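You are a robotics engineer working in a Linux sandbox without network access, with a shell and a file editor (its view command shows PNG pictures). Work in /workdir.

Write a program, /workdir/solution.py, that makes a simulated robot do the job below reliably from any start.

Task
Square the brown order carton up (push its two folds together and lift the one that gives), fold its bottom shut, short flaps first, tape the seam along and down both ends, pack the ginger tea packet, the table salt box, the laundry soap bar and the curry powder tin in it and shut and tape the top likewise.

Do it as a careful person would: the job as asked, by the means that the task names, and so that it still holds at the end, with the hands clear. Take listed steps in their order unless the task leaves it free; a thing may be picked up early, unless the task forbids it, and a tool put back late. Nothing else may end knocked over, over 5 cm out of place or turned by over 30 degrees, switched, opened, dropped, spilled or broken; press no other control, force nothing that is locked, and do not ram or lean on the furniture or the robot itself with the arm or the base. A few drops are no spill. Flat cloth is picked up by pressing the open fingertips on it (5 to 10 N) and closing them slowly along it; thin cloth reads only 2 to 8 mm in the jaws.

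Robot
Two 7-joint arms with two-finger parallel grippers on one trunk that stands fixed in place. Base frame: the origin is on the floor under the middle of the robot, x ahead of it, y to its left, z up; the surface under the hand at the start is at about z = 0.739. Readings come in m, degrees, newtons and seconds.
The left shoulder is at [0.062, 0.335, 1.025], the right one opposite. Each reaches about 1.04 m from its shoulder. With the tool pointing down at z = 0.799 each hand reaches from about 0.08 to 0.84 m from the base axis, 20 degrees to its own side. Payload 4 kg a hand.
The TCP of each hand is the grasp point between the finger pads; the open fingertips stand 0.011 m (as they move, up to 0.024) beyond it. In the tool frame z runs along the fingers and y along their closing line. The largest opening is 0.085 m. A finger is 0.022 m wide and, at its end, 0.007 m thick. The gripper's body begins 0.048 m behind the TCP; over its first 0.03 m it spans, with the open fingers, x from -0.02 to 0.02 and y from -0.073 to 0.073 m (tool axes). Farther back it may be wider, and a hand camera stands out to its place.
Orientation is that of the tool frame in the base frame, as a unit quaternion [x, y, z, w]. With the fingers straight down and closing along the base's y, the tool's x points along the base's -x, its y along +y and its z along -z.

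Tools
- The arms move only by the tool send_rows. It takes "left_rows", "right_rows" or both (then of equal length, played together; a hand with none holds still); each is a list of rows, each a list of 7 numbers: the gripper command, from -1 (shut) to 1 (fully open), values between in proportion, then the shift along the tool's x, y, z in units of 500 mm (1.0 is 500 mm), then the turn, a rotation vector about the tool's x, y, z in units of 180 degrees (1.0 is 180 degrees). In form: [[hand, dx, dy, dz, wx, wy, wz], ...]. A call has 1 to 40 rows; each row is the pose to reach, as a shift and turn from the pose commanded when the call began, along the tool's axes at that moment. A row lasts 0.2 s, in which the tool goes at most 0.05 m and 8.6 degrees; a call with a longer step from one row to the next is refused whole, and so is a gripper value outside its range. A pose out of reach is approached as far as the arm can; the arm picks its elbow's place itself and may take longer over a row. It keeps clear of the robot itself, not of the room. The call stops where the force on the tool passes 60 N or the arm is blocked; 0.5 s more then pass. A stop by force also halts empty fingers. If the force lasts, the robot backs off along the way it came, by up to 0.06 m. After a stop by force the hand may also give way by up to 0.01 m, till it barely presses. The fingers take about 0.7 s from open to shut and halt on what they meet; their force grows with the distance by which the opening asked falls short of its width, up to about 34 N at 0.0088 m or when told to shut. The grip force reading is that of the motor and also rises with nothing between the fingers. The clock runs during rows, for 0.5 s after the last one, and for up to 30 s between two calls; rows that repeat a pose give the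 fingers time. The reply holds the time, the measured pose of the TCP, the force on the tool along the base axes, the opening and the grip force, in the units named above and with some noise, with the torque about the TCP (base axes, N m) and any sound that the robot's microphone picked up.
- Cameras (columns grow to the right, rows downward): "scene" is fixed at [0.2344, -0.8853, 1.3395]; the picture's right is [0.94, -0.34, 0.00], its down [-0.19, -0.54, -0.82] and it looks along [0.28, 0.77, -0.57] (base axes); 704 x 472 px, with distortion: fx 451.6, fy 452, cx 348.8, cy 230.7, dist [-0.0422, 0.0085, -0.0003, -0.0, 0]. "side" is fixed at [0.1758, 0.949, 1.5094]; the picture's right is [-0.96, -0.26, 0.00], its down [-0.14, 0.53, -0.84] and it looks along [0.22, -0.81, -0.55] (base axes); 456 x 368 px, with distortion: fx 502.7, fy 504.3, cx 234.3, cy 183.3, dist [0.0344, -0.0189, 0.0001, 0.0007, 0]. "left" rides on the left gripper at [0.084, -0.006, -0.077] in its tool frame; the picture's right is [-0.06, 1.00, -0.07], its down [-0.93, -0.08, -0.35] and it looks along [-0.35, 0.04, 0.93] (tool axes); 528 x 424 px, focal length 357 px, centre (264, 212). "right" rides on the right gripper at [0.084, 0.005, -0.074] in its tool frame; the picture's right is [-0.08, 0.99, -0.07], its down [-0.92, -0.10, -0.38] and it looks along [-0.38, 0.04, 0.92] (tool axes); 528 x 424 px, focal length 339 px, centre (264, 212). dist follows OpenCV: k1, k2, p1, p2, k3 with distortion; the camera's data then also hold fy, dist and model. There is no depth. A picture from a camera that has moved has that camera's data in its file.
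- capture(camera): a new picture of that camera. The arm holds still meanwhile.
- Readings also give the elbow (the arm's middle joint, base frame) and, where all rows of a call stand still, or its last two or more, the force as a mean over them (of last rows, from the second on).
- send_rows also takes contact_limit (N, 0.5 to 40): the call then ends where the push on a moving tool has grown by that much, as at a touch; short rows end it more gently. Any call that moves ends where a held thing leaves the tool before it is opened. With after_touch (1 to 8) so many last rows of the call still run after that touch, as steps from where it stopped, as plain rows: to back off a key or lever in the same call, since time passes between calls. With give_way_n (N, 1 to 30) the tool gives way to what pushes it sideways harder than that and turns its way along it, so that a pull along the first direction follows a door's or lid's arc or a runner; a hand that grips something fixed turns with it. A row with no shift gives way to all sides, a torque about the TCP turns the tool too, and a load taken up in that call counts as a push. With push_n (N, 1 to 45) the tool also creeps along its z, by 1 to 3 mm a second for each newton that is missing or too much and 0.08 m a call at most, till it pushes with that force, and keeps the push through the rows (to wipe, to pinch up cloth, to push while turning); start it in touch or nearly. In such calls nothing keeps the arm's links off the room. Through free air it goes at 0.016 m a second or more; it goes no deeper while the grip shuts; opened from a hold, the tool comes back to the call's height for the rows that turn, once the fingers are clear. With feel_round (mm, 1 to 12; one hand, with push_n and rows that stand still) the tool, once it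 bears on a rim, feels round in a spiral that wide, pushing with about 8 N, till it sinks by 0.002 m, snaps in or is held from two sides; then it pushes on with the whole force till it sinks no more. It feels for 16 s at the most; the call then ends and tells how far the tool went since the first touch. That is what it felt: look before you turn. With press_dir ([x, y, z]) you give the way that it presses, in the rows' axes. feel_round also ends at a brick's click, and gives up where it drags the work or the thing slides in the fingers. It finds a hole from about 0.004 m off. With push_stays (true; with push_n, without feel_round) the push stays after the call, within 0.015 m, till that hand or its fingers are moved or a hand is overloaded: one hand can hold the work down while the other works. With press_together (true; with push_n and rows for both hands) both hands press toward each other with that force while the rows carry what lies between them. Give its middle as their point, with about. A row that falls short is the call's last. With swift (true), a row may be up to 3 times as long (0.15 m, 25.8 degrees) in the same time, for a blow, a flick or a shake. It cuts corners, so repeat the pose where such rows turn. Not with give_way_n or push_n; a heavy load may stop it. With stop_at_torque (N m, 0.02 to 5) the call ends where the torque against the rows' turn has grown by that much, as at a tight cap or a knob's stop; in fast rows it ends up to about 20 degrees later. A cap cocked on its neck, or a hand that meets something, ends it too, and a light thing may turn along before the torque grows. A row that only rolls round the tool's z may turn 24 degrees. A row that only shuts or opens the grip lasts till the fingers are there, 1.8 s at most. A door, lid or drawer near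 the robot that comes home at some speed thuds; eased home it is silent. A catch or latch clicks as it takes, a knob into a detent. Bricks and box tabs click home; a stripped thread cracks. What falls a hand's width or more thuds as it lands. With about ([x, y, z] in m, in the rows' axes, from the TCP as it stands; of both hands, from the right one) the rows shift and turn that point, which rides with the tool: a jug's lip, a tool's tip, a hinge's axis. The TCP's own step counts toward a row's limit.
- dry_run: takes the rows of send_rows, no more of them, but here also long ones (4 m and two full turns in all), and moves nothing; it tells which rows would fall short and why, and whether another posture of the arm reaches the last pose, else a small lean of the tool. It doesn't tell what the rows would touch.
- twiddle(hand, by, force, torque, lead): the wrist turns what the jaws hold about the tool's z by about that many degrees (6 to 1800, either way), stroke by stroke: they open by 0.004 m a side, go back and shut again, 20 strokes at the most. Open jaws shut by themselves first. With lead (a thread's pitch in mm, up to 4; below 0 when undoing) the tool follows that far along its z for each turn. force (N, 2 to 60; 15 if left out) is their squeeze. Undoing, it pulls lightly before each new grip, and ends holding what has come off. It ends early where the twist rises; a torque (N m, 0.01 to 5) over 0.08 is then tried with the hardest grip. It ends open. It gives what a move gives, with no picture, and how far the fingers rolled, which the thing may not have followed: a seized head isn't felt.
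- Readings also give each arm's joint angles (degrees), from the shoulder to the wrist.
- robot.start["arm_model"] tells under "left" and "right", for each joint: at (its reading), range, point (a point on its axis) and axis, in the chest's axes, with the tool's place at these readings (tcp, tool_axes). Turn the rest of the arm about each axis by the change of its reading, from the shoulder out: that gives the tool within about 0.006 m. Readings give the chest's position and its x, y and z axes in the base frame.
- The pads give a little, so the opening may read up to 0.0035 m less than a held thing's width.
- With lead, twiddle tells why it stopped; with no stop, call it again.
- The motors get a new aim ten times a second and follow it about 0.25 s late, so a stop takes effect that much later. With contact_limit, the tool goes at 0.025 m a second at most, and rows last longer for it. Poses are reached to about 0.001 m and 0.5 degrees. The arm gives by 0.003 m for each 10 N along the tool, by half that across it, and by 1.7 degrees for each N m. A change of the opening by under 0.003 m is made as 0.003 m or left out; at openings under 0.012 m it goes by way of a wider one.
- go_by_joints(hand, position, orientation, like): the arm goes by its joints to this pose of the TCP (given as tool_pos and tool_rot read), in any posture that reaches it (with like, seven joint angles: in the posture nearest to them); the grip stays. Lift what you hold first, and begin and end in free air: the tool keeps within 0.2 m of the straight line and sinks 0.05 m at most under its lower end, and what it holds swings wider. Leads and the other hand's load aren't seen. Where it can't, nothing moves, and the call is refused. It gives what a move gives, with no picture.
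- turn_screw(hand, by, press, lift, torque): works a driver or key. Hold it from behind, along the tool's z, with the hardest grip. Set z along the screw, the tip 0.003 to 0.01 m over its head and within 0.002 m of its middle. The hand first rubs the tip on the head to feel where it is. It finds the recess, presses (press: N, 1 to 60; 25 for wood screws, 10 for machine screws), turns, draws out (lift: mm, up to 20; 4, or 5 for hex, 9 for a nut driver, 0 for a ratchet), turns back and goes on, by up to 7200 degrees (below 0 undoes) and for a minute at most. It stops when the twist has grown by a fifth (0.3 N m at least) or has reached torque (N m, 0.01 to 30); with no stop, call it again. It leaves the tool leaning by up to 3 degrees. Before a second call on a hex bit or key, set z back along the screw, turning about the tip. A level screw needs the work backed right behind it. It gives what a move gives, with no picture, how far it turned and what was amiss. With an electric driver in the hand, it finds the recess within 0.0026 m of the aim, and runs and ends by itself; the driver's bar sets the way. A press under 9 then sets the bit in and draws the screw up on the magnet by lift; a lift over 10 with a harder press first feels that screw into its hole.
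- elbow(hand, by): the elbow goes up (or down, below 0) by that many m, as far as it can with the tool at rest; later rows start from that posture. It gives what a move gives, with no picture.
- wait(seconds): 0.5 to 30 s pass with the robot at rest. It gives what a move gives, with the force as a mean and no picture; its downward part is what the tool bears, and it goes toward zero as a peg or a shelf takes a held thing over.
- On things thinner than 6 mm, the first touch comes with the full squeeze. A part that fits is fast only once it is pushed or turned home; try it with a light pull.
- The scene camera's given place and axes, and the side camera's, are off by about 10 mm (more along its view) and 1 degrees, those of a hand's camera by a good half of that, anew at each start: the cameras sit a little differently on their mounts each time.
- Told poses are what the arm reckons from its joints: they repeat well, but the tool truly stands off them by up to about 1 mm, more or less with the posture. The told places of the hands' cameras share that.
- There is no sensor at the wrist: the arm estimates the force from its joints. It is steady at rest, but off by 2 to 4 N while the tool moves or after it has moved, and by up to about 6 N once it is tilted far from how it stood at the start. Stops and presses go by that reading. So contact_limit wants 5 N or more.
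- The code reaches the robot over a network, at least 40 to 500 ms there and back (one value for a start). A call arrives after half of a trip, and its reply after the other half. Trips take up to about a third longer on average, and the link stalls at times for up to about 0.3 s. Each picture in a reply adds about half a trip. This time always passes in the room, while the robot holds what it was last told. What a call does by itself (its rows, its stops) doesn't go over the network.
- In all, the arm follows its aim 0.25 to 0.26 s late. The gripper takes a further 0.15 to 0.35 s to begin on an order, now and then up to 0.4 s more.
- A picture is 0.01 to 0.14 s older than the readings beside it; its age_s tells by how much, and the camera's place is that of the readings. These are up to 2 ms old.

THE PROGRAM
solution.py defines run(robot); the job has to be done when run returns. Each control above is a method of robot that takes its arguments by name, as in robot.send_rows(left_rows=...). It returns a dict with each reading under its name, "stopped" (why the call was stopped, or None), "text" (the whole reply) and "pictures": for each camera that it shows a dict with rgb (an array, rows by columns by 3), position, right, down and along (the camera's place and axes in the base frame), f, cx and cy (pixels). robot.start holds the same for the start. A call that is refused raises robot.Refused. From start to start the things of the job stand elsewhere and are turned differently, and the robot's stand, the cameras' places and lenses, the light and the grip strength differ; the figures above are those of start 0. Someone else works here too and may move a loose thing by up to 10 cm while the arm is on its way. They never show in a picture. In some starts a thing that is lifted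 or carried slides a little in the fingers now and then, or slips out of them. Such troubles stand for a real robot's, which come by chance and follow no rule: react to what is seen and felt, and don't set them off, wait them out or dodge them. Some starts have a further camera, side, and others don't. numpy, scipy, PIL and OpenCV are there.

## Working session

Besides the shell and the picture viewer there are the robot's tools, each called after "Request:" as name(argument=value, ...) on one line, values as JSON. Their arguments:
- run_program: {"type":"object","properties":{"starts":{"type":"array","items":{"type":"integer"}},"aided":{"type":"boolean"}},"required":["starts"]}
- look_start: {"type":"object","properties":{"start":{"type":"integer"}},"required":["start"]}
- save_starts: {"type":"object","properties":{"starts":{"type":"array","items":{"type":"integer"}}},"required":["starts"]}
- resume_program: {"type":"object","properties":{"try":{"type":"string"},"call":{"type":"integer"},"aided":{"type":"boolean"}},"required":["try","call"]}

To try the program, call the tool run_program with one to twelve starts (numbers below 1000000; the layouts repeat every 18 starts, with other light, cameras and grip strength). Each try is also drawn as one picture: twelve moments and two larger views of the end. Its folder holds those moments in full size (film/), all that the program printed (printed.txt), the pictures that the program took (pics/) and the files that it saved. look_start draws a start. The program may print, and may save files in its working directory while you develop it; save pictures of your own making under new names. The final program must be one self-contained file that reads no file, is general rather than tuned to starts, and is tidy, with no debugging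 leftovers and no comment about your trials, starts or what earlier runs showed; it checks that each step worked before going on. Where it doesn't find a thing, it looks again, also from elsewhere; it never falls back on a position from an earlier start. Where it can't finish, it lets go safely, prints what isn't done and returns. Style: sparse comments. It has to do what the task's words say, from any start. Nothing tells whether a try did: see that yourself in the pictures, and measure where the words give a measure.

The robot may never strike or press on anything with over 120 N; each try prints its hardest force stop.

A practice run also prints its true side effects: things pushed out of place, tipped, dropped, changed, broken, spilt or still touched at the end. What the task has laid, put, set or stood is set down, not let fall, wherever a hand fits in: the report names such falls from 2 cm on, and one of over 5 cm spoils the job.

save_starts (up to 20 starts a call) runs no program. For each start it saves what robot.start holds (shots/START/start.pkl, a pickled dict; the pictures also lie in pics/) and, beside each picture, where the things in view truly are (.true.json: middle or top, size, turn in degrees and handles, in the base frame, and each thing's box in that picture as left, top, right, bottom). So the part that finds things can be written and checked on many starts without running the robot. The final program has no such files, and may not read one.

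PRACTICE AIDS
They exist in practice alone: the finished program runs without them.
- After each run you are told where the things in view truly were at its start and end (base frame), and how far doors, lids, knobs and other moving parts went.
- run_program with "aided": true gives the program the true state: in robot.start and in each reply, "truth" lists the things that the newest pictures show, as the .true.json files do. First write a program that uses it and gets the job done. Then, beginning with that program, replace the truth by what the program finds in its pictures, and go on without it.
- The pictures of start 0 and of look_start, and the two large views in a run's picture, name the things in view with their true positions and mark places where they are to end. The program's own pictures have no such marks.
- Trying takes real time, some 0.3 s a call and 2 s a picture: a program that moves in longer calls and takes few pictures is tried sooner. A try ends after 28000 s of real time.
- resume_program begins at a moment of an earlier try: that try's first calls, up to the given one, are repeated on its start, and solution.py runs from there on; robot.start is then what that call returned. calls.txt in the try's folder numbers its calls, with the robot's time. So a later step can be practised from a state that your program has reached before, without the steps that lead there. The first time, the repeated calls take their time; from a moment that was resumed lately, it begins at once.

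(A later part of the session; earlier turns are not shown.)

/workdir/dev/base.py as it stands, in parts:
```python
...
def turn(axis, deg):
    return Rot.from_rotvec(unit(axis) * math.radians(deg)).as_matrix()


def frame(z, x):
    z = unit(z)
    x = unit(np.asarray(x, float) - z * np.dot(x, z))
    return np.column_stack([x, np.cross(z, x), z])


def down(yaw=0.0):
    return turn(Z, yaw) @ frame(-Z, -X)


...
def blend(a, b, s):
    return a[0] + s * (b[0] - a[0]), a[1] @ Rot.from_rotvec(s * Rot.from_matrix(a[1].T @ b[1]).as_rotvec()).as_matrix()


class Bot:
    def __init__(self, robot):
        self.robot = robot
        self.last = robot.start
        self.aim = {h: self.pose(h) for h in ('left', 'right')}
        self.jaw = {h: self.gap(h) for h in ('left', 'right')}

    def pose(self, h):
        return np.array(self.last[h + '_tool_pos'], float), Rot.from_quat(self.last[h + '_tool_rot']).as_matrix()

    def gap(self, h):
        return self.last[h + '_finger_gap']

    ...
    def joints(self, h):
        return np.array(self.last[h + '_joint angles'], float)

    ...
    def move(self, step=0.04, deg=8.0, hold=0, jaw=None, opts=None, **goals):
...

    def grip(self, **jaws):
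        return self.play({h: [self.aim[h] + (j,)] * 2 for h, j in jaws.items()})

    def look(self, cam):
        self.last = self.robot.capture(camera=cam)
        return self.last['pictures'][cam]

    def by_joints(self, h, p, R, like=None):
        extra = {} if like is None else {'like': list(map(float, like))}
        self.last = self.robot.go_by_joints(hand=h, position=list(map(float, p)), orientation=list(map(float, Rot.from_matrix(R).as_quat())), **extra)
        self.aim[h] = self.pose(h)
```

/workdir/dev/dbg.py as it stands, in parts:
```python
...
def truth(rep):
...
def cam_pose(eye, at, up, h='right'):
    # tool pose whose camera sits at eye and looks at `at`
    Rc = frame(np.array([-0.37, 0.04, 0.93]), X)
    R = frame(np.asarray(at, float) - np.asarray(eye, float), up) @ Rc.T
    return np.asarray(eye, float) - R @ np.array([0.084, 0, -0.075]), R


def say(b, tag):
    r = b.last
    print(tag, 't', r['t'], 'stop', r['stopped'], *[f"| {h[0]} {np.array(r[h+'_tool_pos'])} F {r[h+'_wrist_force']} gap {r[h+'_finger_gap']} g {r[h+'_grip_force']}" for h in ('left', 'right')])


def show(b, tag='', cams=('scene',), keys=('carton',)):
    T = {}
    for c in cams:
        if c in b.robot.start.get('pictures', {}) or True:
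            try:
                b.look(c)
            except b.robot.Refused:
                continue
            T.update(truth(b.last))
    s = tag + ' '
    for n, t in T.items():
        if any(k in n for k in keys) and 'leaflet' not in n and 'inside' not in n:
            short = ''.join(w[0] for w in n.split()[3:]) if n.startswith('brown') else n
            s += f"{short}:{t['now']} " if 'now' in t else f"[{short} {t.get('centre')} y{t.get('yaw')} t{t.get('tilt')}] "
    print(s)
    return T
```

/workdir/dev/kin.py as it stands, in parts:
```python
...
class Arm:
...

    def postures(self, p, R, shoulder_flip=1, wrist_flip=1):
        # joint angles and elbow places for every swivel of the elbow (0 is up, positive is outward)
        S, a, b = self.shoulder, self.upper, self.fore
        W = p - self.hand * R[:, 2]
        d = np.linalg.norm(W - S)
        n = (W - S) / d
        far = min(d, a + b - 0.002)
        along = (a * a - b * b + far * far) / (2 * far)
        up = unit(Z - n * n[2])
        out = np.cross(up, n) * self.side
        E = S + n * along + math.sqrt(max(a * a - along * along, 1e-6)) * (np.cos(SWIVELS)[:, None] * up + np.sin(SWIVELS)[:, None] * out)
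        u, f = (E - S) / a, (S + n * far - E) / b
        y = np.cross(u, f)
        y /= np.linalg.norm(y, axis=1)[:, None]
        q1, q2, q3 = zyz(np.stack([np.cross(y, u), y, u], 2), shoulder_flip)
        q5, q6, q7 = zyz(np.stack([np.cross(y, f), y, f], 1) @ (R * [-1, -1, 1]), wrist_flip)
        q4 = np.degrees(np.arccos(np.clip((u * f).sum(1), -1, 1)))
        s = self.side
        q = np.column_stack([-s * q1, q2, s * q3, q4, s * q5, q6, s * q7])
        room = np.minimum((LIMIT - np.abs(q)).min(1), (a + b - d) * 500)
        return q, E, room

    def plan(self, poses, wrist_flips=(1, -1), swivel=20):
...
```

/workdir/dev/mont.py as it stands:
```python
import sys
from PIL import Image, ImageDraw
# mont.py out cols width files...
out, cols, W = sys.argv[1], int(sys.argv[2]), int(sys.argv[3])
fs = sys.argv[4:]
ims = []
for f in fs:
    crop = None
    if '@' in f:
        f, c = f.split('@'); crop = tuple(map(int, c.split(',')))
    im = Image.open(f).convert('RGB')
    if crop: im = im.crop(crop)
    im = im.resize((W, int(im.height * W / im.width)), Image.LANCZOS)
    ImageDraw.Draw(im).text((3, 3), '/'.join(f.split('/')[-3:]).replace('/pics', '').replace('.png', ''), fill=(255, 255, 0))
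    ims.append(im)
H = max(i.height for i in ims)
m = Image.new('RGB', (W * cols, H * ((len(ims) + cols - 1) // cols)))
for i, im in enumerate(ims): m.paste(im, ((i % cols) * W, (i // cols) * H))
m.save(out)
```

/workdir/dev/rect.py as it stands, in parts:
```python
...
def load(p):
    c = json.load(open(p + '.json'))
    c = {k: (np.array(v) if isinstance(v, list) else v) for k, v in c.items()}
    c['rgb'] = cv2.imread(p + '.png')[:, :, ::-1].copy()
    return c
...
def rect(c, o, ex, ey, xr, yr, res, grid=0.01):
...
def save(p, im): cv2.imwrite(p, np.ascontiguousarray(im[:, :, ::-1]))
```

View /workdir/runs/003_start11/film.png

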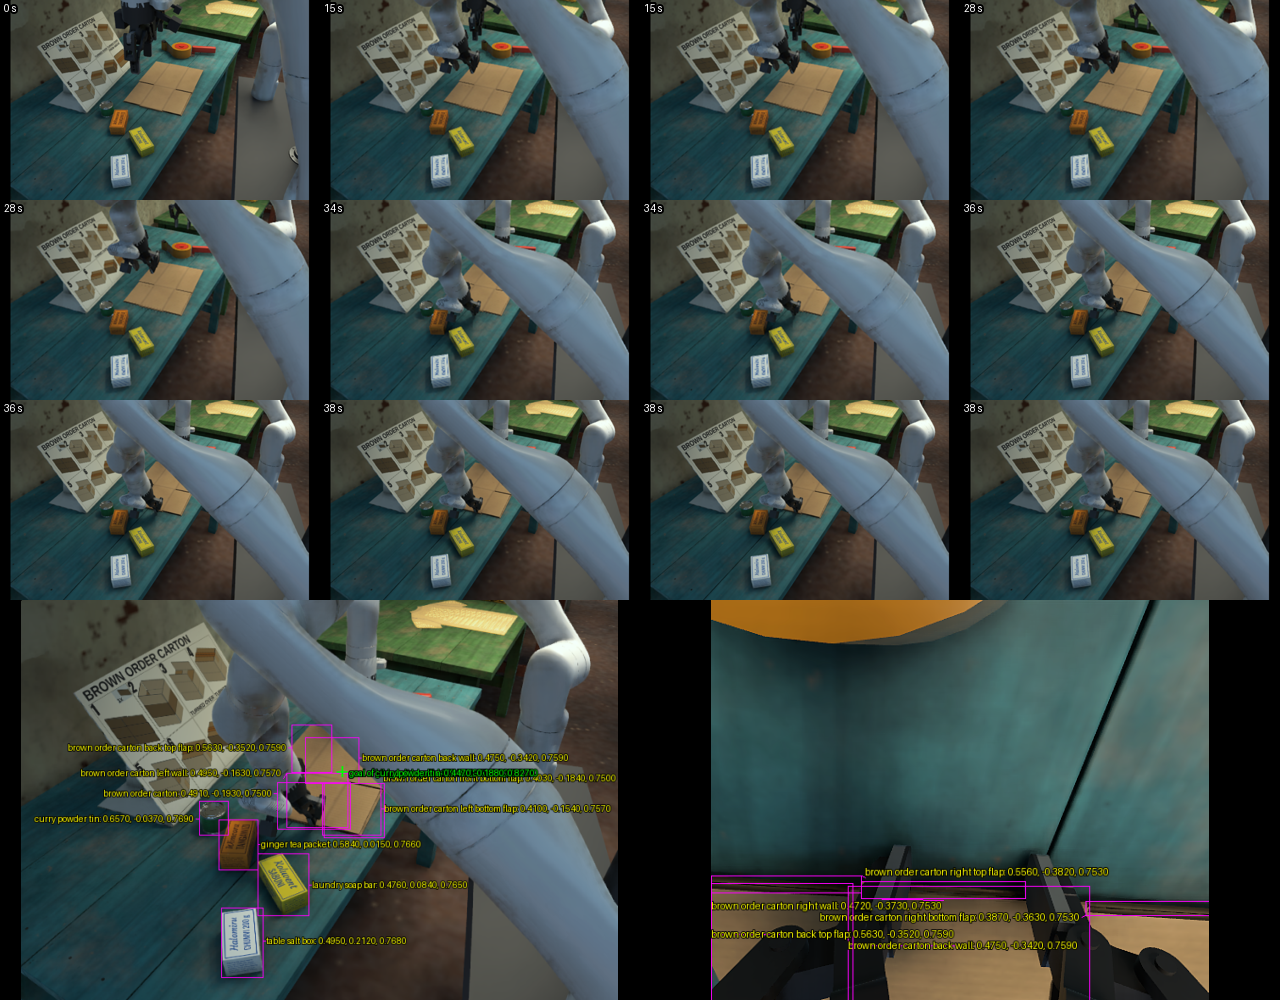

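```bash
cd /workdir; ls runs/003_start11/film runs/003_start11/pics; python3 -c "
from PIL import Image; import glob
print([Image.open(f).size for f in sorted(glob.glob('runs/003_start11/film/*.png'))])"; cat runs/003_start11/calls.txt
```

```text
runs/003_start11/film:
00_0s.png
01_15s.png
02_15s.png
03_28s.png
04_28s.png
05_34s.png
06_34s.png
07_36s.png
08_36s.png
09_38s.png
10_38s.png
11_38s.png

runs/003_start11/pics:
000_left.json
000_left.png
000_right.json
000_right.png
000_scene.json
000_scene.png
000_side.json
000_side.png
013_scene.json
013_scene.png
015_scene.json
015_scene.png
[(640, 400), (640, 400), (640, 400), (640, 400), (640, 400), (640, 400), (640, 400), (640, 400), (640, 400), (640, 400), (640, 400), (640, 400)]
1 1.4 s send_rows
2 15.1 s go_by_joints
3 27.9 s go_by_joints
4 29.5 s send_rows
5 31.1 s send_rows
6 31.9 s send_rows
7 33.8 s send_rows
8 34.6 s send_rows
9 35.8 s send_rows
10 35.8 s capture
11 37.8 s send_rows
12 37.9 s capture
```

```bash
cd /workdir/dev && python3 - <<'EOF'
s=open('base.py').read()
s=s.replace("""        self.last = self.robot.capture(camera=cam)
        return self.last['pictures'][cam]""","""        self.seen = self.robot.capture(camera=cam)
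        return self.seen['pictures'][cam]""")
open('base.py','w').write(s)
s=open('dbg.py').read()
s=s.replace("T.update(truth(b.last))","T.update(truth(b.seen))")
open('dbg.py','w').write(s)
EOF
cat > e3.py <<'EOF'


def run(robot):
    b = Bot(robot)
    A = {h: Arm(h, robot.start) for h in ('left', 'right')}
    def go(h, p, R):
        best = A[h].plan([(p, R)])
        print(h, best[1], best[3])
        b.by_joints(h, p, R, best[1][0])
    P = np.array([0.45, 0.15, 0.98])
    p, R = cam_pose(P + [0, -0.42, 0.1], P + [0, 0, 0.1], Z)
    go('right', p, R)
    for yaw in (0, 90):
        b.move(left=(P, down(yaw)), hold=2)
        for j in (0.085, 0.055, 0.0):
            b.grip(left=j)
            b.look('right')
            print('POSE', yaw, j, b.last['left_tool_pos'], b.last['left_tool_rot'], b.gap('left'))
EOF
cat base.py kin.py dbg.py e3.py > ../solution.py
```

```text
(no output)
```

Request:
run_program(starts=[11])

```text
start 11: the program crashed; ended at 0 s after 1 calls; force stops 0; side effects: none; picture: runs/004_start11/film.png
truly, at the start (base frame, m): brown order carton middle [0.49, -0.207, 0.75], turned -96.0 degrees; ginger tea packet middle [0.584, 0.015, 0.766], turned -77.0 degrees; brown order carton inside top [0.446, -0.202, 0.827], turned -96.0 degrees; table salt box middle [0.495, 0.212, 0.768], turned -65.0 degrees; laundry soap bar middle [0.476, 0.084, 0.765], turned 134.0 degrees; curry powder tin middle [0.657, -0.037, 0.769], turned 33.0 degrees; brown order carton back wall middle [0.474, -0.356, 0.759], turned to 178.0 degrees (shut 90.0, open 0.0); brown order carton back top flap middle [0.562, -0.366, 0.759], turned to 0.0 degrees (shut 90.0, open 0.0); brown order carton front top flap middle [0.578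, -0.217, 0.75], turned to 0.0 degrees (shut 90.0, open 0.0); brown order carton left wall middle [0.493, -0.177, 0.757], turned to 2.0 degrees (shut 90.0, open 0.0); brown order carton left top flap middle [0.578, -0.186, 0.757], turned to 0.0 degrees (shut 90.0, open 0.0); brown order carton back bottom flap middle [0.385, -0.347, 0.759], turned to 0.0 degrees (shut 90.0, open 0.0); brown order carton front bottom flap middle [0.402, -0.197, 0.75], turned to 0.0 degrees (shut 90.0, open 0.0); brown order carton left bottom flap middle [0.409, -0.168, 0.757], turned to 0.0 degrees (shut 90.0, open 0.0); carton leaflet middle [0.813, -0.23, 0.881], turned -95.0 degrees; red tape gun middle [0.446, -0.613, 0.777], turned 9.0 degrees
truly, at the end (base frame, m): brown order carton middle [0.49, -0.207, 0.75], turned -96.0 degrees; ginger tea packet middle [0.584, 0.015, 0.766], turned -77.0 degrees; brown order carton inside top [0.446, -0.202, 0.827], turned -96.0 degrees; table salt box middle [0.495, 0.212, 0.768], turned -65.0 degrees; laundry soap bar middle [0.476, 0.084, 0.765], turned 134.0 degrees; curry powder tin middle [0.657, -0.037, 0.769], turned 33.0 degrees; brown order carton back wall middle [0.474, -0.356, 0.759], turned to 178.0 degrees (shut 90.0, open 0.0); brown order carton back top flap middle [0.562, -0.366, 0.759], turned to 0.0 degrees (shut 90.0, open 0.0); brown order carton front top flap middle [0.578, -0.217, 0.75], turned to 0.0 degrees (shut 90.0, open 0.0); brown order carton left wall middle [0.493, -0.177, 0.757], turned to 2.0 degrees (shut 90.0, open 0.0); brown order carton left top flap middle [0.578, -0.186, 0.757], turned to 0.0 degrees (shut 90.0, open 0.0); brown order carton back bottom flap middle [0.385, -0.347, 0.759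], turned to 0.0 degrees (shut 90.0, open 0.0); brown order carton front bottom flap middle [0.402, -0.197, 0.75], turned to 0.0 degrees (shut 90.0, open 0.0); brown order carton left bottom flap middle [0.409, -0.168, 0.757], turned to 0.0 degrees (shut 90.0, open 0.0); carton leaflet middle [0.813, -0.23, 0.881], turned -95.0 degrees; red tape gun middle [0.446, -0.613, 0.777], turned 9.0 degrees
truly, parts that move: brown order carton back wall turns from 90 (shut) to 0 (open) degrees: 178 at the start, 178 to 178 on the way, 178 at the end; brown order carton back top flap turns from 90 (shut) to 0 (open) degrees: 0 at the start, 0 to 0 on the way, 0 at the end; brown order carton front top flap turns from 90 (shut) to 0 (open) degrees: 0 at the start, 0 to 0 on the way, 0 at the end; brown order carton left wall turns from 90 (shut) to 0 (open) degrees: 2 at the start, 2 to 2 on the way, 2 at the end; brown order carton left top flap turns from 90 (shut) to 0 (open) degrees: 0 at the start, 0 to 0 on the way, 0 at the end; brown order carton back bottom flap turns from 90 (shut) to 0 (open) degrees: 0 at the start, 0 to 0 on the way, 0 at the end; brown order carton front bottom flap turns from 90 (shut) to 0 (open) degrees: 0 at the start, 0 to 0 on the way, 0 at the end; brown order carton left bottom flap turns from 90 (shut) to 0 (open) degrees: 0 at the start, 0 to 0 on the way, 0 at the end
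right [[-39.3698  67.0902 -31.6888 109.3767 116.6892 -89.005  -18.708 ]] [27.995]
Traceback (most recent call last):
  File "solution.py", line 225, in run
    go('right', p, R)
    ~~^^^^^^^^^^^^^^^
  File "solution.py", line 222, in go
    b.by_joints(h, p, R, best[1][0])
    ~~~~~~~~~~~^^^^^^^^^^^^^^^^^^^^^
  File "solution.py", line 100, in by_joints
    self.last = self.robot.go_by_joints(hand=h, position=list(map(float, p)), orientation=list(map(float, Rot.from_matrix(R).as_quat())), **extra)
                ~~~~~~~~~~~~~~~~~~~~~~~^^^^^^^^^^^^^^^^^^^^^^^^^^^^^^^^^^^^^^^^^^^^^^^^^^^^^^^^^^^^^^^^^^^^^^^^^^^^^^^^^^^^^^^^^^^^^^^^^^^^^^^^^^^
Refused: it found no way there; nothing moved
```

```bash
cd /workdir/dev && python3 - <<'EOF'
s=open('kin.py').read()
s=s.replace("""    def postures(self,""","""    def forward(self, q):
        s = self.side
        A = Rot.from_euler('ZYZ', [-s * q[0], q[1], s * q[2]], degrees=True).as_matrix()
        B = A @ turn(Y, q[3])
        R = B @ Rot.from_euler('ZYZ', [s * q[4], q[5], s * q[6] + 180], degrees=True).as_matrix()
        return self.shoulder + self.upper * A[:, 2] + self.fore * B[:, 2] + self.hand * R[:, 2], R

    def postures(self,""")
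open('kin.py','w').write(s)
s=open('base.py').read()
s=s.replace("""        self.aim = {h""","""        self.arm = {h: Arm(h, robot.start) for h in ('left', 'right')}
        self.aim = {h""")
s=s.replace("""    def grip(self""","""    def swing(self, h, p, R, then=()):
        # waypoints on a straight line that turn the tool the way round that its joints allow
        q0 = self.joints(h)
        q1 = self.arm[h].plan([(p, R)] + list(then), (1 if q0[5] > 0 else -1,))[1][0]
        p0, R0 = self.aim[h]
        n = max(1, math.ceil(np.abs(q1 - q0).max() / 25))
        drift = self.arm[h].forward(q0)[1].T @ R0
        out = []
        for s in np.arange(1, n) / n:
            Rs = self.arm[h].forward(q0 + s * (q1 - q0))[1]
            out.append(blend((p0, Rs @ drift), (np.asarray(p, float), Rs), s))
        return out + [(p, R)]

    def grip(self""")
open('base.py','w').write(s)
EOF
cat > e3.py <<'EOF'


def run(robot):
    b = Bot(robot)
    P = np.array([0.5, -0.15, 0.9])
    b.move(right=b.swing('right', np.array([0.52, -0.1, 1.16]) + [0, -0.2, 0], down(-10)))
    for x in (Z, X):
        R = frame(-Y, x)
        b.move(left=b.swing('left', P, R), hold=2)
        print(b.joints('left'), b.last['stopped'])
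        b.move(right=(np.array([0.48, -0.16, 1.2]), down(-10) @ turn(Y, 15)), hold=2)
        print(b.joints('right'), b.last['stopped'])
        for j in (0.085, 0.055, 0.0):
            b.grip(left=j)
            b.look('right')
            print('POSE', j, b.last['left_tool_pos'], b.last['left_tool_rot'], b.gap('left'))
EOF
cat base.py kin.py dbg.py e3.py > ../solution.py
```

```text
(no output)
```

Request:
run_program(starts=[11], aided=true)

```text
start 11: the program ran to its end; ended at 24 s after 17 calls; force stops 0; side effects: none; picture: runs/005_start11/film.png
truly, at the start (base frame, m): brown order carton middle [0.49, -0.207, 0.75], turned -96.0 degrees; ginger tea packet middle [0.584, 0.015, 0.766], turned -77.0 degrees; brown order carton inside top [0.446, -0.202, 0.827], turned -96.0 degrees; table salt box middle [0.495, 0.212, 0.768], turned -65.0 degrees; laundry soap bar middle [0.476, 0.084, 0.765], turned 134.0 degrees; curry powder tin middle [0.657, -0.037, 0.769], turned 33.0 degrees; brown order carton back wall middle [0.474, -0.356, 0.759], turned to 178.0 degrees (shut 90.0, open 0.0); brown order carton back top flap middle [0.562, -0.366, 0.759], turned to 0.0 degrees (shut 90.0, open 0.0); brown order carton front top flap middle [0.578, -0.217, 0.75], turned to 0.0 degrees (shut 90.0, open 0.0); brown order carton left wall middle [0.493, -0.177, 0.757], turned to 2.0 degrees (shut 90.0, open 0.0); brown order carton left top flap middle [0.578, -0.186, 0.757], turned to 0.0 degrees (shut 90.0, open 0.0); brown order carton back bottom flap middle [0.385, -0.347, 0.759], turned to 0.0 degrees (shut 90.0, open 0.0); brown order carton front bottom flap middle [0.402, -0.197, 0.75], turned to 0.0 degrees (shut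 90.0, open 0.0); brown order carton left bottom flap middle [0.409, -0.168, 0.757], turned to 0.0 degrees (shut 90.0, open 0.0); carton leaflet middle [0.813, -0.23, 0.881], turned -95.0 degrees; red tape gun middle [0.446, -0.613, 0.777], turned 9.0 degrees
truly, at the end (base frame, m): brown order carton middle [0.49, -0.207, 0.75], turned -96.0 degrees; ginger tea packet middle [0.584, 0.015, 0.766], turned -77.0 degrees; brown order carton inside top [0.446, -0.202, 0.827], turned -96.0 degrees; table salt box middle [0.495, 0.212, 0.768], turned -65.0 degrees; laundry soap bar middle [0.476, 0.084, 0.765], turned 134.0 degrees; curry powder tin middle [0.657, -0.037, 0.769], turned 33.0 degrees; brown order carton left wall middle [0.493, -0.177, 0.757], turned to 2.0 degrees (shut 90.0, open 0.0); brown order carton left top flap middle [0.578, -0.186, 0.757], turned to 0.0 degrees (shut 90.0, open 0.0); brown order carton left bottom flap middle [0.409, -0.168, 0.757], turned to 0.0 degrees (shut 90.0, open 0.0); brown order carton front top flap middle [0.578, -0.217, 0.75], turned to 0.0 degrees (shut 90.0, open 0.0); brown order carton front bottom flap middle [0.402, -0.197, 0.75], turned to 0.0 degrees (shut 90.0, open 0.0); brown order carton back wall middle [0.474, -0.356, 0.759], turned to 178.0 degrees (shut 90.0, open 0.0); brown order carton back top flap middle [0.562, -0.366, 0.759], turned to 0.0 degrees (shut 90.0, open 0.0); brown order carton back bottom flap middle [0.385, -0.347, 0.759], turned to 0.0 degrees (shut 90.0, open 0.0); carton leaflet middle [0.813, -0.23, 0.881], turned -95.0 degrees
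truly, parts that move: brown order carton back wall turns from 90 (shut) to 0 (open) degrees: 178 at the start, 178 to 178 on the way, 178 at the end; brown order carton back top flap turns from 90 (shut) to 0 (open) degrees: 0 at the start, 0 to 0 on the way, 0 at the end; brown order carton front top flap turns from 90 (shut) to 0 (open) degrees: 0 at the start, 0 to 0 on the way, 0 at the end; brown order carton left wall turns from 90 (shut) to 0 (open) degrees: 2 at the start, 2 to 2 on the way, 2 at the end; brown order carton left top flap turns from 90 (shut) to 0 (open) degrees: 0 at the start, 0 to 0 on the way, 0 at the end; brown order carton back bottom flap turns from 90 (shut) to 0 (open) degrees: 0 at the start, 0 to 0 on the way, 0 at the end; brown order carton front bottom flap turns from 90 (shut) to 0 (open) degrees: 0 at the start, 0 to 0 on the way, 0 at the end; brown order carton left bottom flap turns from 90 (shut) to 0 (open) degrees: 0 at the start, 0 to 0 on the way, 0 at the end
[-11.   83.6 -54.9  97.1 -81.3  36.1 170.5] None
[  6.5  29.6 -17.2  42.5   3.2 117.6 149.1] None
POSE 0.085 [0.5, -0.15, 0.9] [0.5, -0.5, 0.5, 0.501] 0.0851
POSE 0.055 [0.5, -0.15, 0.9] [0.5, -0.5, 0.5, 0.5] 0.0553
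POSE 0.0 [0.5, -0.15, 0.9] [-0.5, 0.5, -0.5, -0.5] 0.0
[ -8.   79.4 -48.4  97.2 -86.   42.5  81.2] None
[  6.5  29.3 -17.5  42.6   2.8 117.3 148.7] None
POSE 0.085 [0.4998, -0.1498, 0.9] [0.708, 0.0, 0.0, 0.706] 0.0847
POSE 0.055 [0.4999, -0.1498, 0.9] [0.708, 0.0, 0.0, 0.706] 0.0547
POSE 0.0 [0.4998, -0.1498, 0.9] [0.708, 0.0, 0.0, 0.706] 0.0
```

```bash
cd /workdir && python3 -c "
import sys,glob; sys.path.insert(0,'dev')
from rect import *
fs=sorted(glob.glob('runs/005_start11/pics/*right.png'))[1:]
ims=[rect(load(f[:-4]),[0.5,-0.15,0.9],[0,-1,0],[1,0,0],(-0.2,0.04),(-0.085,0.125),0.0004) for f in fs]
save('v/a.png',np.vstack([np.hstack(ims[:3]),np.hstack(ims[3:])]))
"
```

```text
(no output)
```

View /workdir/v/a.png

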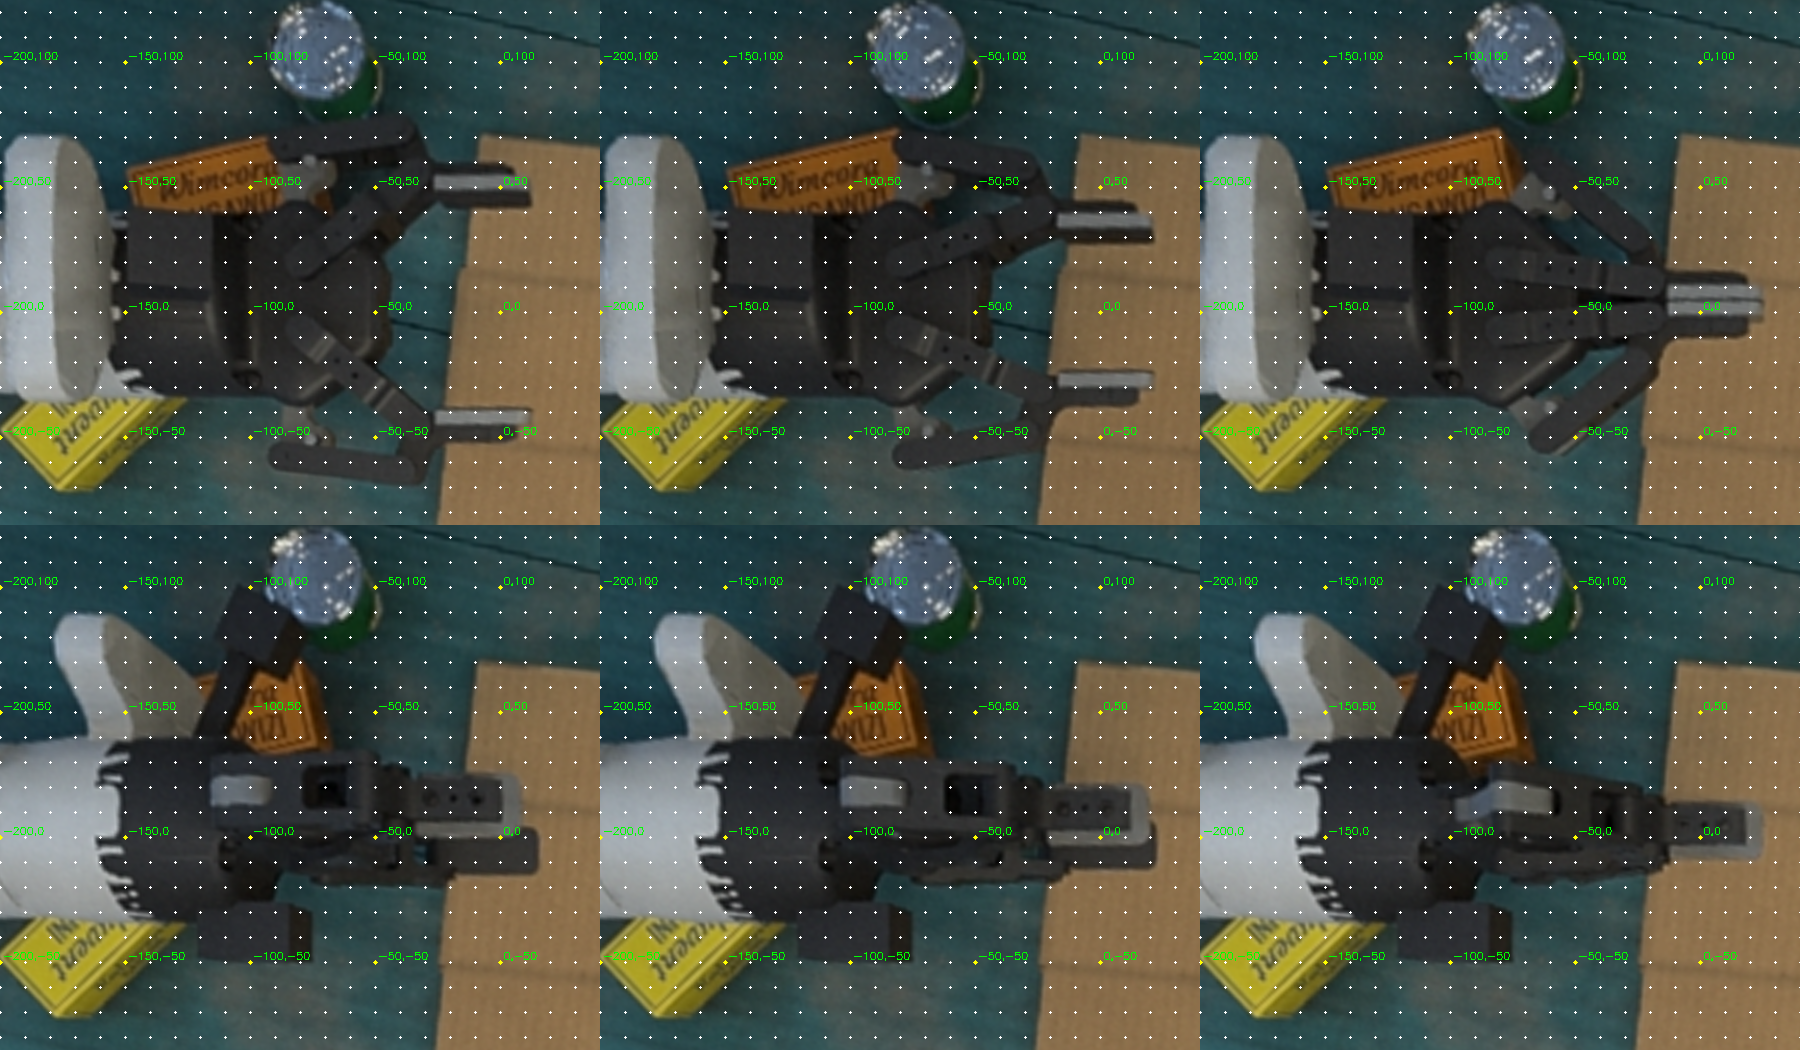

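```bash
cd /workdir/dev
cat > e2.py <<'EOF'


def run(robot):
    b = Bot(robot)
    T = truth(robot.start)
    c = T['brown order carton']
    z0 = c['foot_top_z'][0]
    o = np.r_[c['centre'][:2], z0]
    u = -turn(Z, c['yaw']) @ X
    v = np.cross(u, Z)
    def tipL(s, h, tilt=0):
        t = math.radians(tilt)
        R = frame(-Z * math.cos(t) - u * math.sin(t), u)
        return o + u * s + Z * (h + 0.022 * math.sin(t)) - R[:, 2] * 0.0212 + R[:, 0] * 0.011, R
    def tipR(s, h):
        R = frame(-Z, -u)
        return o + u * s + Z * h - R[:, 2] * 0.0212 + R[:, 0] * 0.011, R
    b.move(left=b.swing('left', *tipL(0.125, 0.2)), right=b.swing('right', *tipR(-0.275, 0.2)), jaw=dict(left=0.05, right=0.05))
    print(b.joints('left'), b.joints('right'))
    b.move(left=tipL(0.125, 0.02), right=tipR(-0.275, 0.02))
    b.move(left=tipL(0.105, 0.002), right=tipR(-0.262, 0.002), step=0.01)
    b.move(right=tipR(-0.24, 0.002), opts=dict(contact_limit=6))
    say(b, 'R in')
    s0 = (b.pose('right')[0] - tipR(0, 0)[0]) @ u
    print('s0', s0)
    show(b)
    for a, e in [(2, 8), (8, 15), (15, 30), (30, 60), (60, 90), (90, 80), (80, 70), (70, 60), (60, 45)]:
        ts = np.linspace(a, e, 8)
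        b.move(right=[tipR(s0 + 0.152 * (1 - math.cos(t)), 0.002 + 0.138 * math.sin(t) - 0.005) for t in np.radians(ts)],
               left=[tipL(0.105, 0.002, float(np.interp(t, [30, 80], [0, 25])) if e > a else 25) for t in ts], hold=3)
        say(b, f'arc {e}')
        show(b)
EOF
cat base.py kin.py dbg.py e2.py > ../solution.py
```

```text
(no output)
```

Request:
run_program(starts=[17], aided=true)

```text
start 17: the program ran to its end; ended at 44 s after 24 calls; force stops 0; side effects: order carton is still touched; order carton right is still touched; order carton back is still touched; picture: runs/006_start17/film.png
truly, at the start (base frame, m): brown order carton middle [0.515, 0.007, 0.746], turned -71.0 degrees; ginger tea packet middle [0.343, 0.229, 0.762], turned 49.0 degrees; brown order carton inside top [0.473, -0.008, 0.822], turned -71.0 degrees; table salt box middle [0.285, 0.405, 0.764], turned -116.0 degrees; laundry soap bar middle [0.591, 0.37, 0.761], turned 117.0 degrees; curry powder tin middle [0.476, 0.312, 0.765], turned -131.0 degrees; brown order carton back bottom flap middle [0.48, -0.164, 0.755], turned to 0.0 degrees (shut 90.0, open 0.0); brown order carton front bottom flap middle [0.431, -0.023, 0.746], turned to 0.0 degrees (shut 90.0, open 0.0); brown order carton left bottom flap middle [0.425, 0.007, 0.752], turned to 0.0 degrees (shut 90.0, open 0.0); brown order carton back wall middle [0.564, -0.135, 0.755], turned to 178.0 degrees (shut 90.0, open 0.0); brown order carton right bottom flap middle [0.494, -0.191, 0.748], turned to -0.0 degrees (shut 90.0, open 0.0); brown order carton left wall middle [0.505, 0.035, 0.752], turned to 2.0 degrees (shut 90.0, open 0.0); brown order carton right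 wall middle [0.574, -0.164, 0.748], turned to 2.0 degrees (shut 90.0, open 0.0); brown order carton back top flap middle [0.648, -0.106, 0.755], turned to 0.0 degrees (shut 90.0, open 0.0); brown order carton left top flap middle [0.585, 0.063, 0.752], turned to 0.0 degrees (shut 90.0, open 0.0); brown order carton front top flap middle [0.599, 0.036, 0.746], turned to 0.0 degrees (shut 90.0, open 0.0)
truly, at the end (base frame, m): brown order carton middle [0.515, 0.013, 0.751], turned -71.0 degrees; ginger tea packet middle [0.343, 0.229, 0.762], turned 49.0 degrees; brown order carton inside top [0.475, -0.006, 0.828], turned -71.0 degrees; table salt box middle [0.285, 0.405, 0.764], turned -116.0 degrees; laundry soap bar middle [0.591, 0.37, 0.761], turned 117.0 degrees; curry powder tin middle [0.476, 0.312, 0.765], turned -131.0 degrees; brown order carton left wall middle [0.499, 0.058, 0.807], turned to 42.3 degrees (shut 90.0, open 0.0); brown order carton right wall middle [0.57, -0.142, 0.794], turned to 42.3 degrees (shut 90.0, open 0.0); brown order carton back wall middle [0.554, -0.097, 0.85], turned to 137.7 degrees (shut 90.0, open 0.0); brown order carton left bottom flap middle [0.419, 0.03, 0.807], turned to 0.0 degrees (shut 90.0, open 0.0); brown order carton left top flap middle [0.58, 0.086, 0.807], turned to 0.0 degrees (shut 90.0, open 0.0); brown order carton right bottom flap middle [0.489, -0.17, 0.794], turned to -0.0 degrees (shut 90.0, open 0.0); brown order carton right top flap middle [0.65, -0.114, 0.794], turned to -0.0 degrees (shut 90.0, open 0.0); brown order carton back bottom flap middle [0.47, -0.126, 0.85], turned to 0.0 degrees (shut 90.0, open 0.0); brown order carton back top flap middle [0.637, -0.067, 0.85], turned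 to 0.0 degrees (shut 90.0, open 0.0); brown order carton front bottom flap middle [0.432, -0.017, 0.751], turned to 0.0 degrees (shut 90.0, open 0.0)
truly, parts that move: brown order carton back bottom flap turns from 90 (shut) to 0 (open) degrees: 0 at the start, 0 to 0 on the way, 0 at the end; brown order carton front bottom flap turns from 90 (shut) to 0 (open) degrees: 0 at the start, 0 to 0 on the way, 0 at the end; brown order carton left bottom flap turns from 90 (shut) to 0 (open) degrees: 0 at the start, 0 to 0 on the way, 0 at the end; brown order carton back wall turns from 90 (shut) to 0 (open) degrees: 178 at the start, 87.1 to 178 on the way, 137.7 at the end; brown order carton right bottom flap turns from 90 (shut) to 0 (open) degrees: -0 at the start, -0 to -0 on the way, -0 at the end; brown order carton left wall turns from 90 (shut) to 0 (open) degrees: 2 at the start, 2 to 92.9 on the way, 42.3 at the end; brown order carton right wall turns from 90 (shut) to 0 (open) degrees: 2 at the start, 2 to 92.9 on the way, 42.3 at the end; brown order carton back top flap turns from 90 (shut) to 0 (open) degrees: 0 at the start, 0 to 0 on the way, 0 at the end
 0.6] gap 0.0504 g 0.1 | r [ 0.6    -0.2419  0.7811] F [0.8, -4.4, -2.0] gap 0.0504 g 0.0
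 [ [0.514, 0.009, 0.748] y-71.0 t1] lw:2.0 rw:2.0 bw:178.0 lbf:0.0 ltf:0.0 rbf:-0.0 rtf:-0.0 fbf:0.0 bbf:0.0 ftf:0.0 
arc 15 t 20.5 stop None | l [0.4755 0.1194 0.7672] F [-2.7, 3.5, 0.9] gap 0.0504 g 0.1 | r [ 0.5998 -0.2396  0.7978] F [1.0, -4.8, -2.3] gap 0.0504 g 0.0
 [ [0.514, 0.011, 0.753] y-71.0 t4] lw:2.0 rw:2.0 bw:178.0 lbf:0.0 ltf:0.0 rbf:-0.0 rtf:-0.0 fbf:0.0 ftf:0.0 bbf:0.0 
arc 30 t 23.7 stop None | l [0.4743 0.1234 0.7671] F [-4.7, 9.7, 2.9] gap 0.0504 g 0.4 | r [ 0.5966 -0.2312  0.8327] F [3.2, -11.9, 0.0] gap 0.0504 g 0.5
 [ [0.512, 0.015, 0.763] y-71.0 t9] lw:2.1 rw:2.1 lbf:0.0 bw:177.9 ltf:0.0 rbf:-0.0 rtf:-0.0 fbf:0.0 ftf:0.0 bbf:0.0 
arc 60 t 26.8 stop None | l [0.4721 0.1281 0.7678] F [-2.3, 8.4, -0.8] gap 0.0504 g 0.1 | r [ 0.5793 -0.1792  0.8895] F [2.2, -12.0, 13.6] gap 0.0512 g 2.7
 [ [0.513, 0.013, 0.748] y-71.0 t1] lw:55.6 rw:55.6 lbf:0.0 ltf:0.0 bw:124.4 rbf:-0.0 rtf:-0.0 bbf:0.0 btf:0.0 fbf:0.0 
arc 90 t 29.9 stop None | l [0.471  0.1299 0.7694] F [-2.9, 7.0, -0.2] gap 0.0504 g 1.2 | r [ 0.552  -0.0984  0.9175] F [-4.5, -2.4, 25.9] gap 0.0516 g 8.1
 [ [0.514, 0.012, 0.752] y-70.0 t3] lw:92.9 rw:92.9 lbf:0.0 ltf:0.0 bw:87.1 rbf:-0.0 rtf:-0.0 bbf:0.0 btf:0.0 fbf:0.0 
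arc 80 t 33.1 stop None | l [0.4715 0.1292 0.7695] F [-2.0, 5.9, -0.1] gap 0.0504 g 1.5 | r [ 0.5626 -0.1268  0.9143] F [-2.6, -7.6, 24.8] gap 0.0512 g 6.4
 [ [0.514, 0.012, 0.752] y-70.0 t3] lw:81.2 rw:81.2 lbf:0.0 ltf:0.0 bw:98.8 rbf:-0.0 rtf:-0.0 bbf:0.0 btf:0.0 fbf:0.0 
arc 70 t 36.2 stop None | l [0.4718 0.129  0.7696] F [-1.6, 5.5, 0.1] gap 0.0504 g 0.9 | r [ 0.5721 -0.1531  0.9055] F [0.0, -10.4, 19.5] gap 0.0512 g 6.5
 [ [0.514, 0.012, 0.751] y-70.0 t3] lw:69.9 rw:69.9 lbf:0.0 ltf:0.0 bw:110.1 rbf:-0.0 rtf:-0.0 bbf:0.0 btf:0.0 fbf:0.0 
arc 60 t 40.1 stop stopped in row 11 (right hand): the held thing left the tool; the commanded pose is now the measured one | l [0.4727 0.1298 0.7697] F [0.6, 0.7, -0.4] gap 0.0504 g 0.1 | r [ 0.5804 -0.1772  0.8923] F [2.0, -3.4, 0.5] gap 0.0488 g 0.2
 [ [0.515, 0.013, 0.751] y-70.0 t3] lw:58.5 rw:58.5 lbf:0.0 ltf:0.0 bw:121.5 rbf:-0.0 rtf:-0.0 bbf:0.0 btf:0.0 fbf:0.0 
arc 45 t 43.3 stop None | l [0.4733 0.1293 0.7689] F [-2.2, 10.7, 0.3] gap 0.0504 g 0.4 | r [ 0.589  -0.2066  0.8633] F [3.5, -9.2, 6.1] gap 0.0496 g 2.6
 [ [0.515, 0.013, 0.751] y-71.0 t3] lw:42.3 rw:42.3 bw:137.7 lbf:0.0 ltf:0.0 rbf:-0.0 rtf:-0.0 bbf:0.0 btf:0.0 fbf:0.0
```

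```bash
cd /workdir && head -8 runs/006_start17/printed.txt | cut -c1-220; python3 dev/mont.py v/a.png 3 520 $(for f in $(ls runs/006_start17/pics/*scene.png | tail -8 | head -6); do echo $f@180,20,600,330; done)
```

```text
[  29.7   23.8    6.8   91.7   -3.3   64.9 -131.3] [ 23.8  38.6  32.5  70.7 -20.   76.2 -63.5]
R in t 14.2 stop stopped in row 1 (right hand): the force on the tool changed by as much as was asked; the commanded pose now lies on the row's line, as far along as the tool got | l [0.4761 0.118  0.7674] F [-1.4, 0.4, 
s0 -0.2526220903226652
 [ [0.515, 0.009, 0.746] y-71.0 t0] lw:2.0 rw:2.0 bw:178.0 lbf:0.0 rbf:-0.0 ltf:0.0 rtf:-0.0 bbf:0.0 btf:0.0 fbf:0.0 
arc 8 t 17.4 stop None | l [0.4759 0.1184 0.7672] F [-2.0, 2.0, 0.6] gap 0.0504 g 0.1 | r [ 0.6    -0.2419  0.7811] F [0.8, -4.4, -2.0] gap 0.0504 g 0.0
 [ [0.514, 0.009, 0.748] y-71.0 t1] lw:2.0 rw:2.0 bw:178.0 lbf:0.0 ltf:0.0 rbf:-0.0 rtf:-0.0 fbf:0.0 bbf:0.0 ftf:0.0 
arc 15 t 20.5 stop None | l [0.4755 0.1194 0.7672] F [-2.7, 3.5, 0.9] gap 0.0504 g 0.1 | r [ 0.5998 -0.2396  0.7978] F [1.0, -4.8, -2.3] gap 0.0504 g 0.0
 [ [0.514, 0.011, 0.753] y-71.0 t4] lw:2.0 rw:2.0 bw:178.0 lbf:0.0 ltf:0.0 rbf:-0.0 rtf:-0.0 fbf:0.0 ftf:0.0 bbf:0.0 
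```

View /workdir/v/a.png

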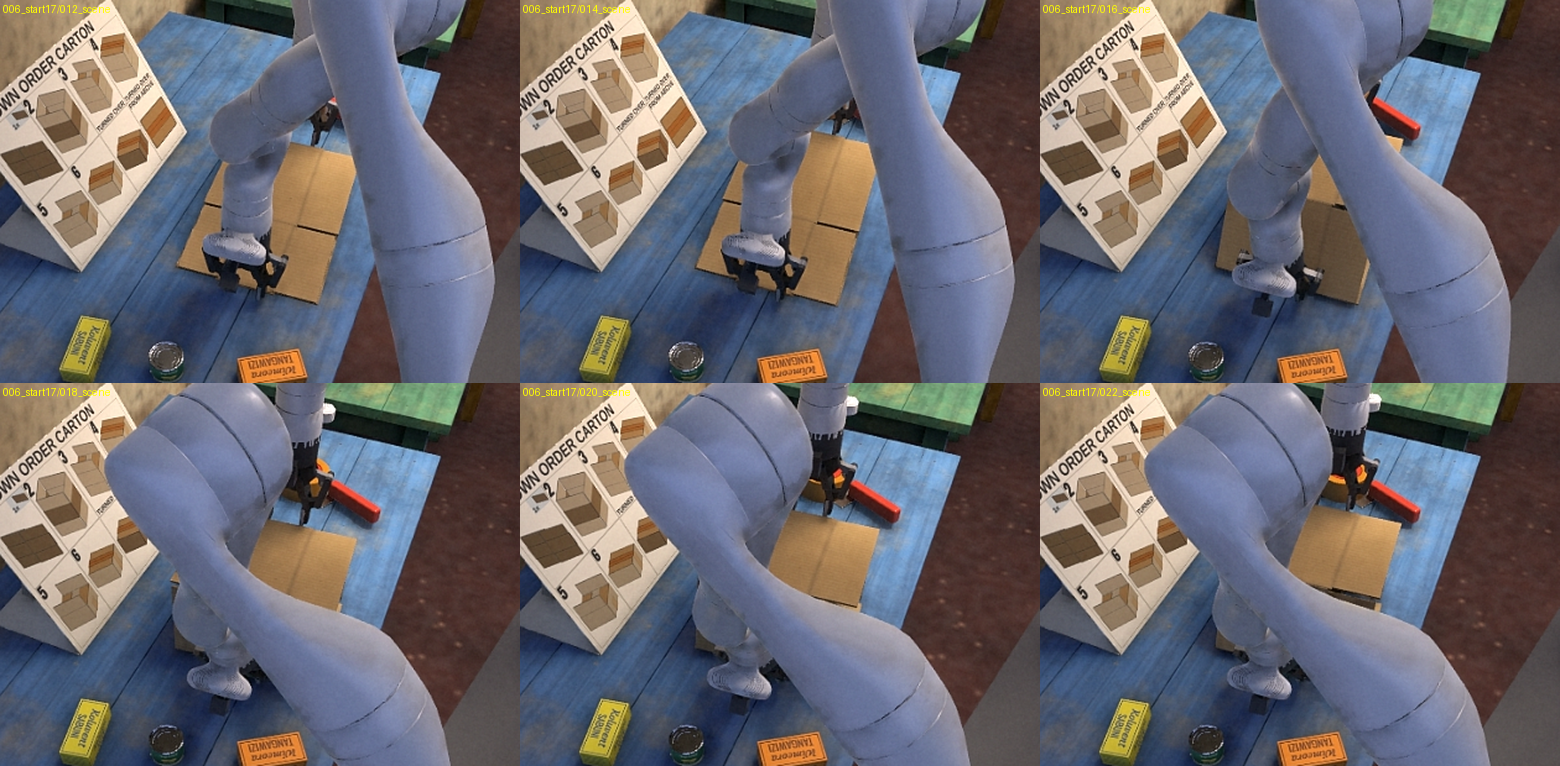

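```bash
cd /workdir/dev && cat ../runs/006_start17/calls.txt | tr '\n' ';'; cat > mk.py <<'EOF'
# mk.py [-s START] [-r RUN:STAGE] file...   builds ../solution.py for practice
import sys, pickle, base64, glob
a = sys.argv[1:]
head = ''
while a[0].startswith('-'):
    if a[0] == '-r':
        run, stage = a[1].split(':')
        f = glob.glob(f'/workdir/runs/{int(run):03d}_*/state_{stage}.pkl')[0]
        d = open(f, 'rb').read()
        head += f"RESUME = {base64.b64encode(d)!r}\n"
        print('resume', f.split('/')[-2], 'call', pickle.loads(d)['call'])
    a = a[2:]
st = pickle.load(open('/workdir/shots/0/start.pkl', 'rb'))
head += f"ARM_MODEL = {st['arm_model']!r}\n"
if 'RESUME' not in head: head += "RESUME = None\n"
open('/workdir/solution.py', 'w').write(head + ''.join(open('/workdir/dev/' + f).read() for f in a))
EOF
cat > e4.py <<'EOF'


def run(robot):
    print(robot.start.keys())
    robot.start.setdefault('arm_model', ARM_MODEL)
    b = Bot(robot)
    u = -turn(Z, -71) @ X
    p, R = b.pose('right')
    b.move(right=[(p + Z * 0.03, R), (p + Z * 0.1 - u * 0.1, R)], hold=2)
    say(b, 'off R')
    show(b)
    p, R = b.pose('left')
    b.move(left=[(p + u * 0.03, R), (p + Z * 0.15 + u * 0.1, R)], hold=2)
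    show(b)
    for i in range(2):
        robot.wait(seconds=15)
        show(b)
EOF
python3 mk.py base.py kin.py dbg.py e4.py
```

```text
1 8.6 s send_rows;2 9.8 s send_rows;3 11.4 s send_rows;4 12.7 s send_rows;5 14.2 s send_rows;6 14.4 s capture;7 17.4 s send_rows;8 17.6 s capture;9 20.5 s send_rows;10 20.7 s capture;11 23.7 s send_rows;12 23.8 s capture;13 26.8 s send_rows;14 27.0 s capture;15 29.9 s send_rows;16 30.1 s capture;17 33.1 s send_rows;18 33.3 s capture;19 36.2 s send_rows;20 36.4 s capture;21 40.1 s send_rows;22 40.3 s capture;23 43.3 s send_rows;24 43.4 s capture;
```

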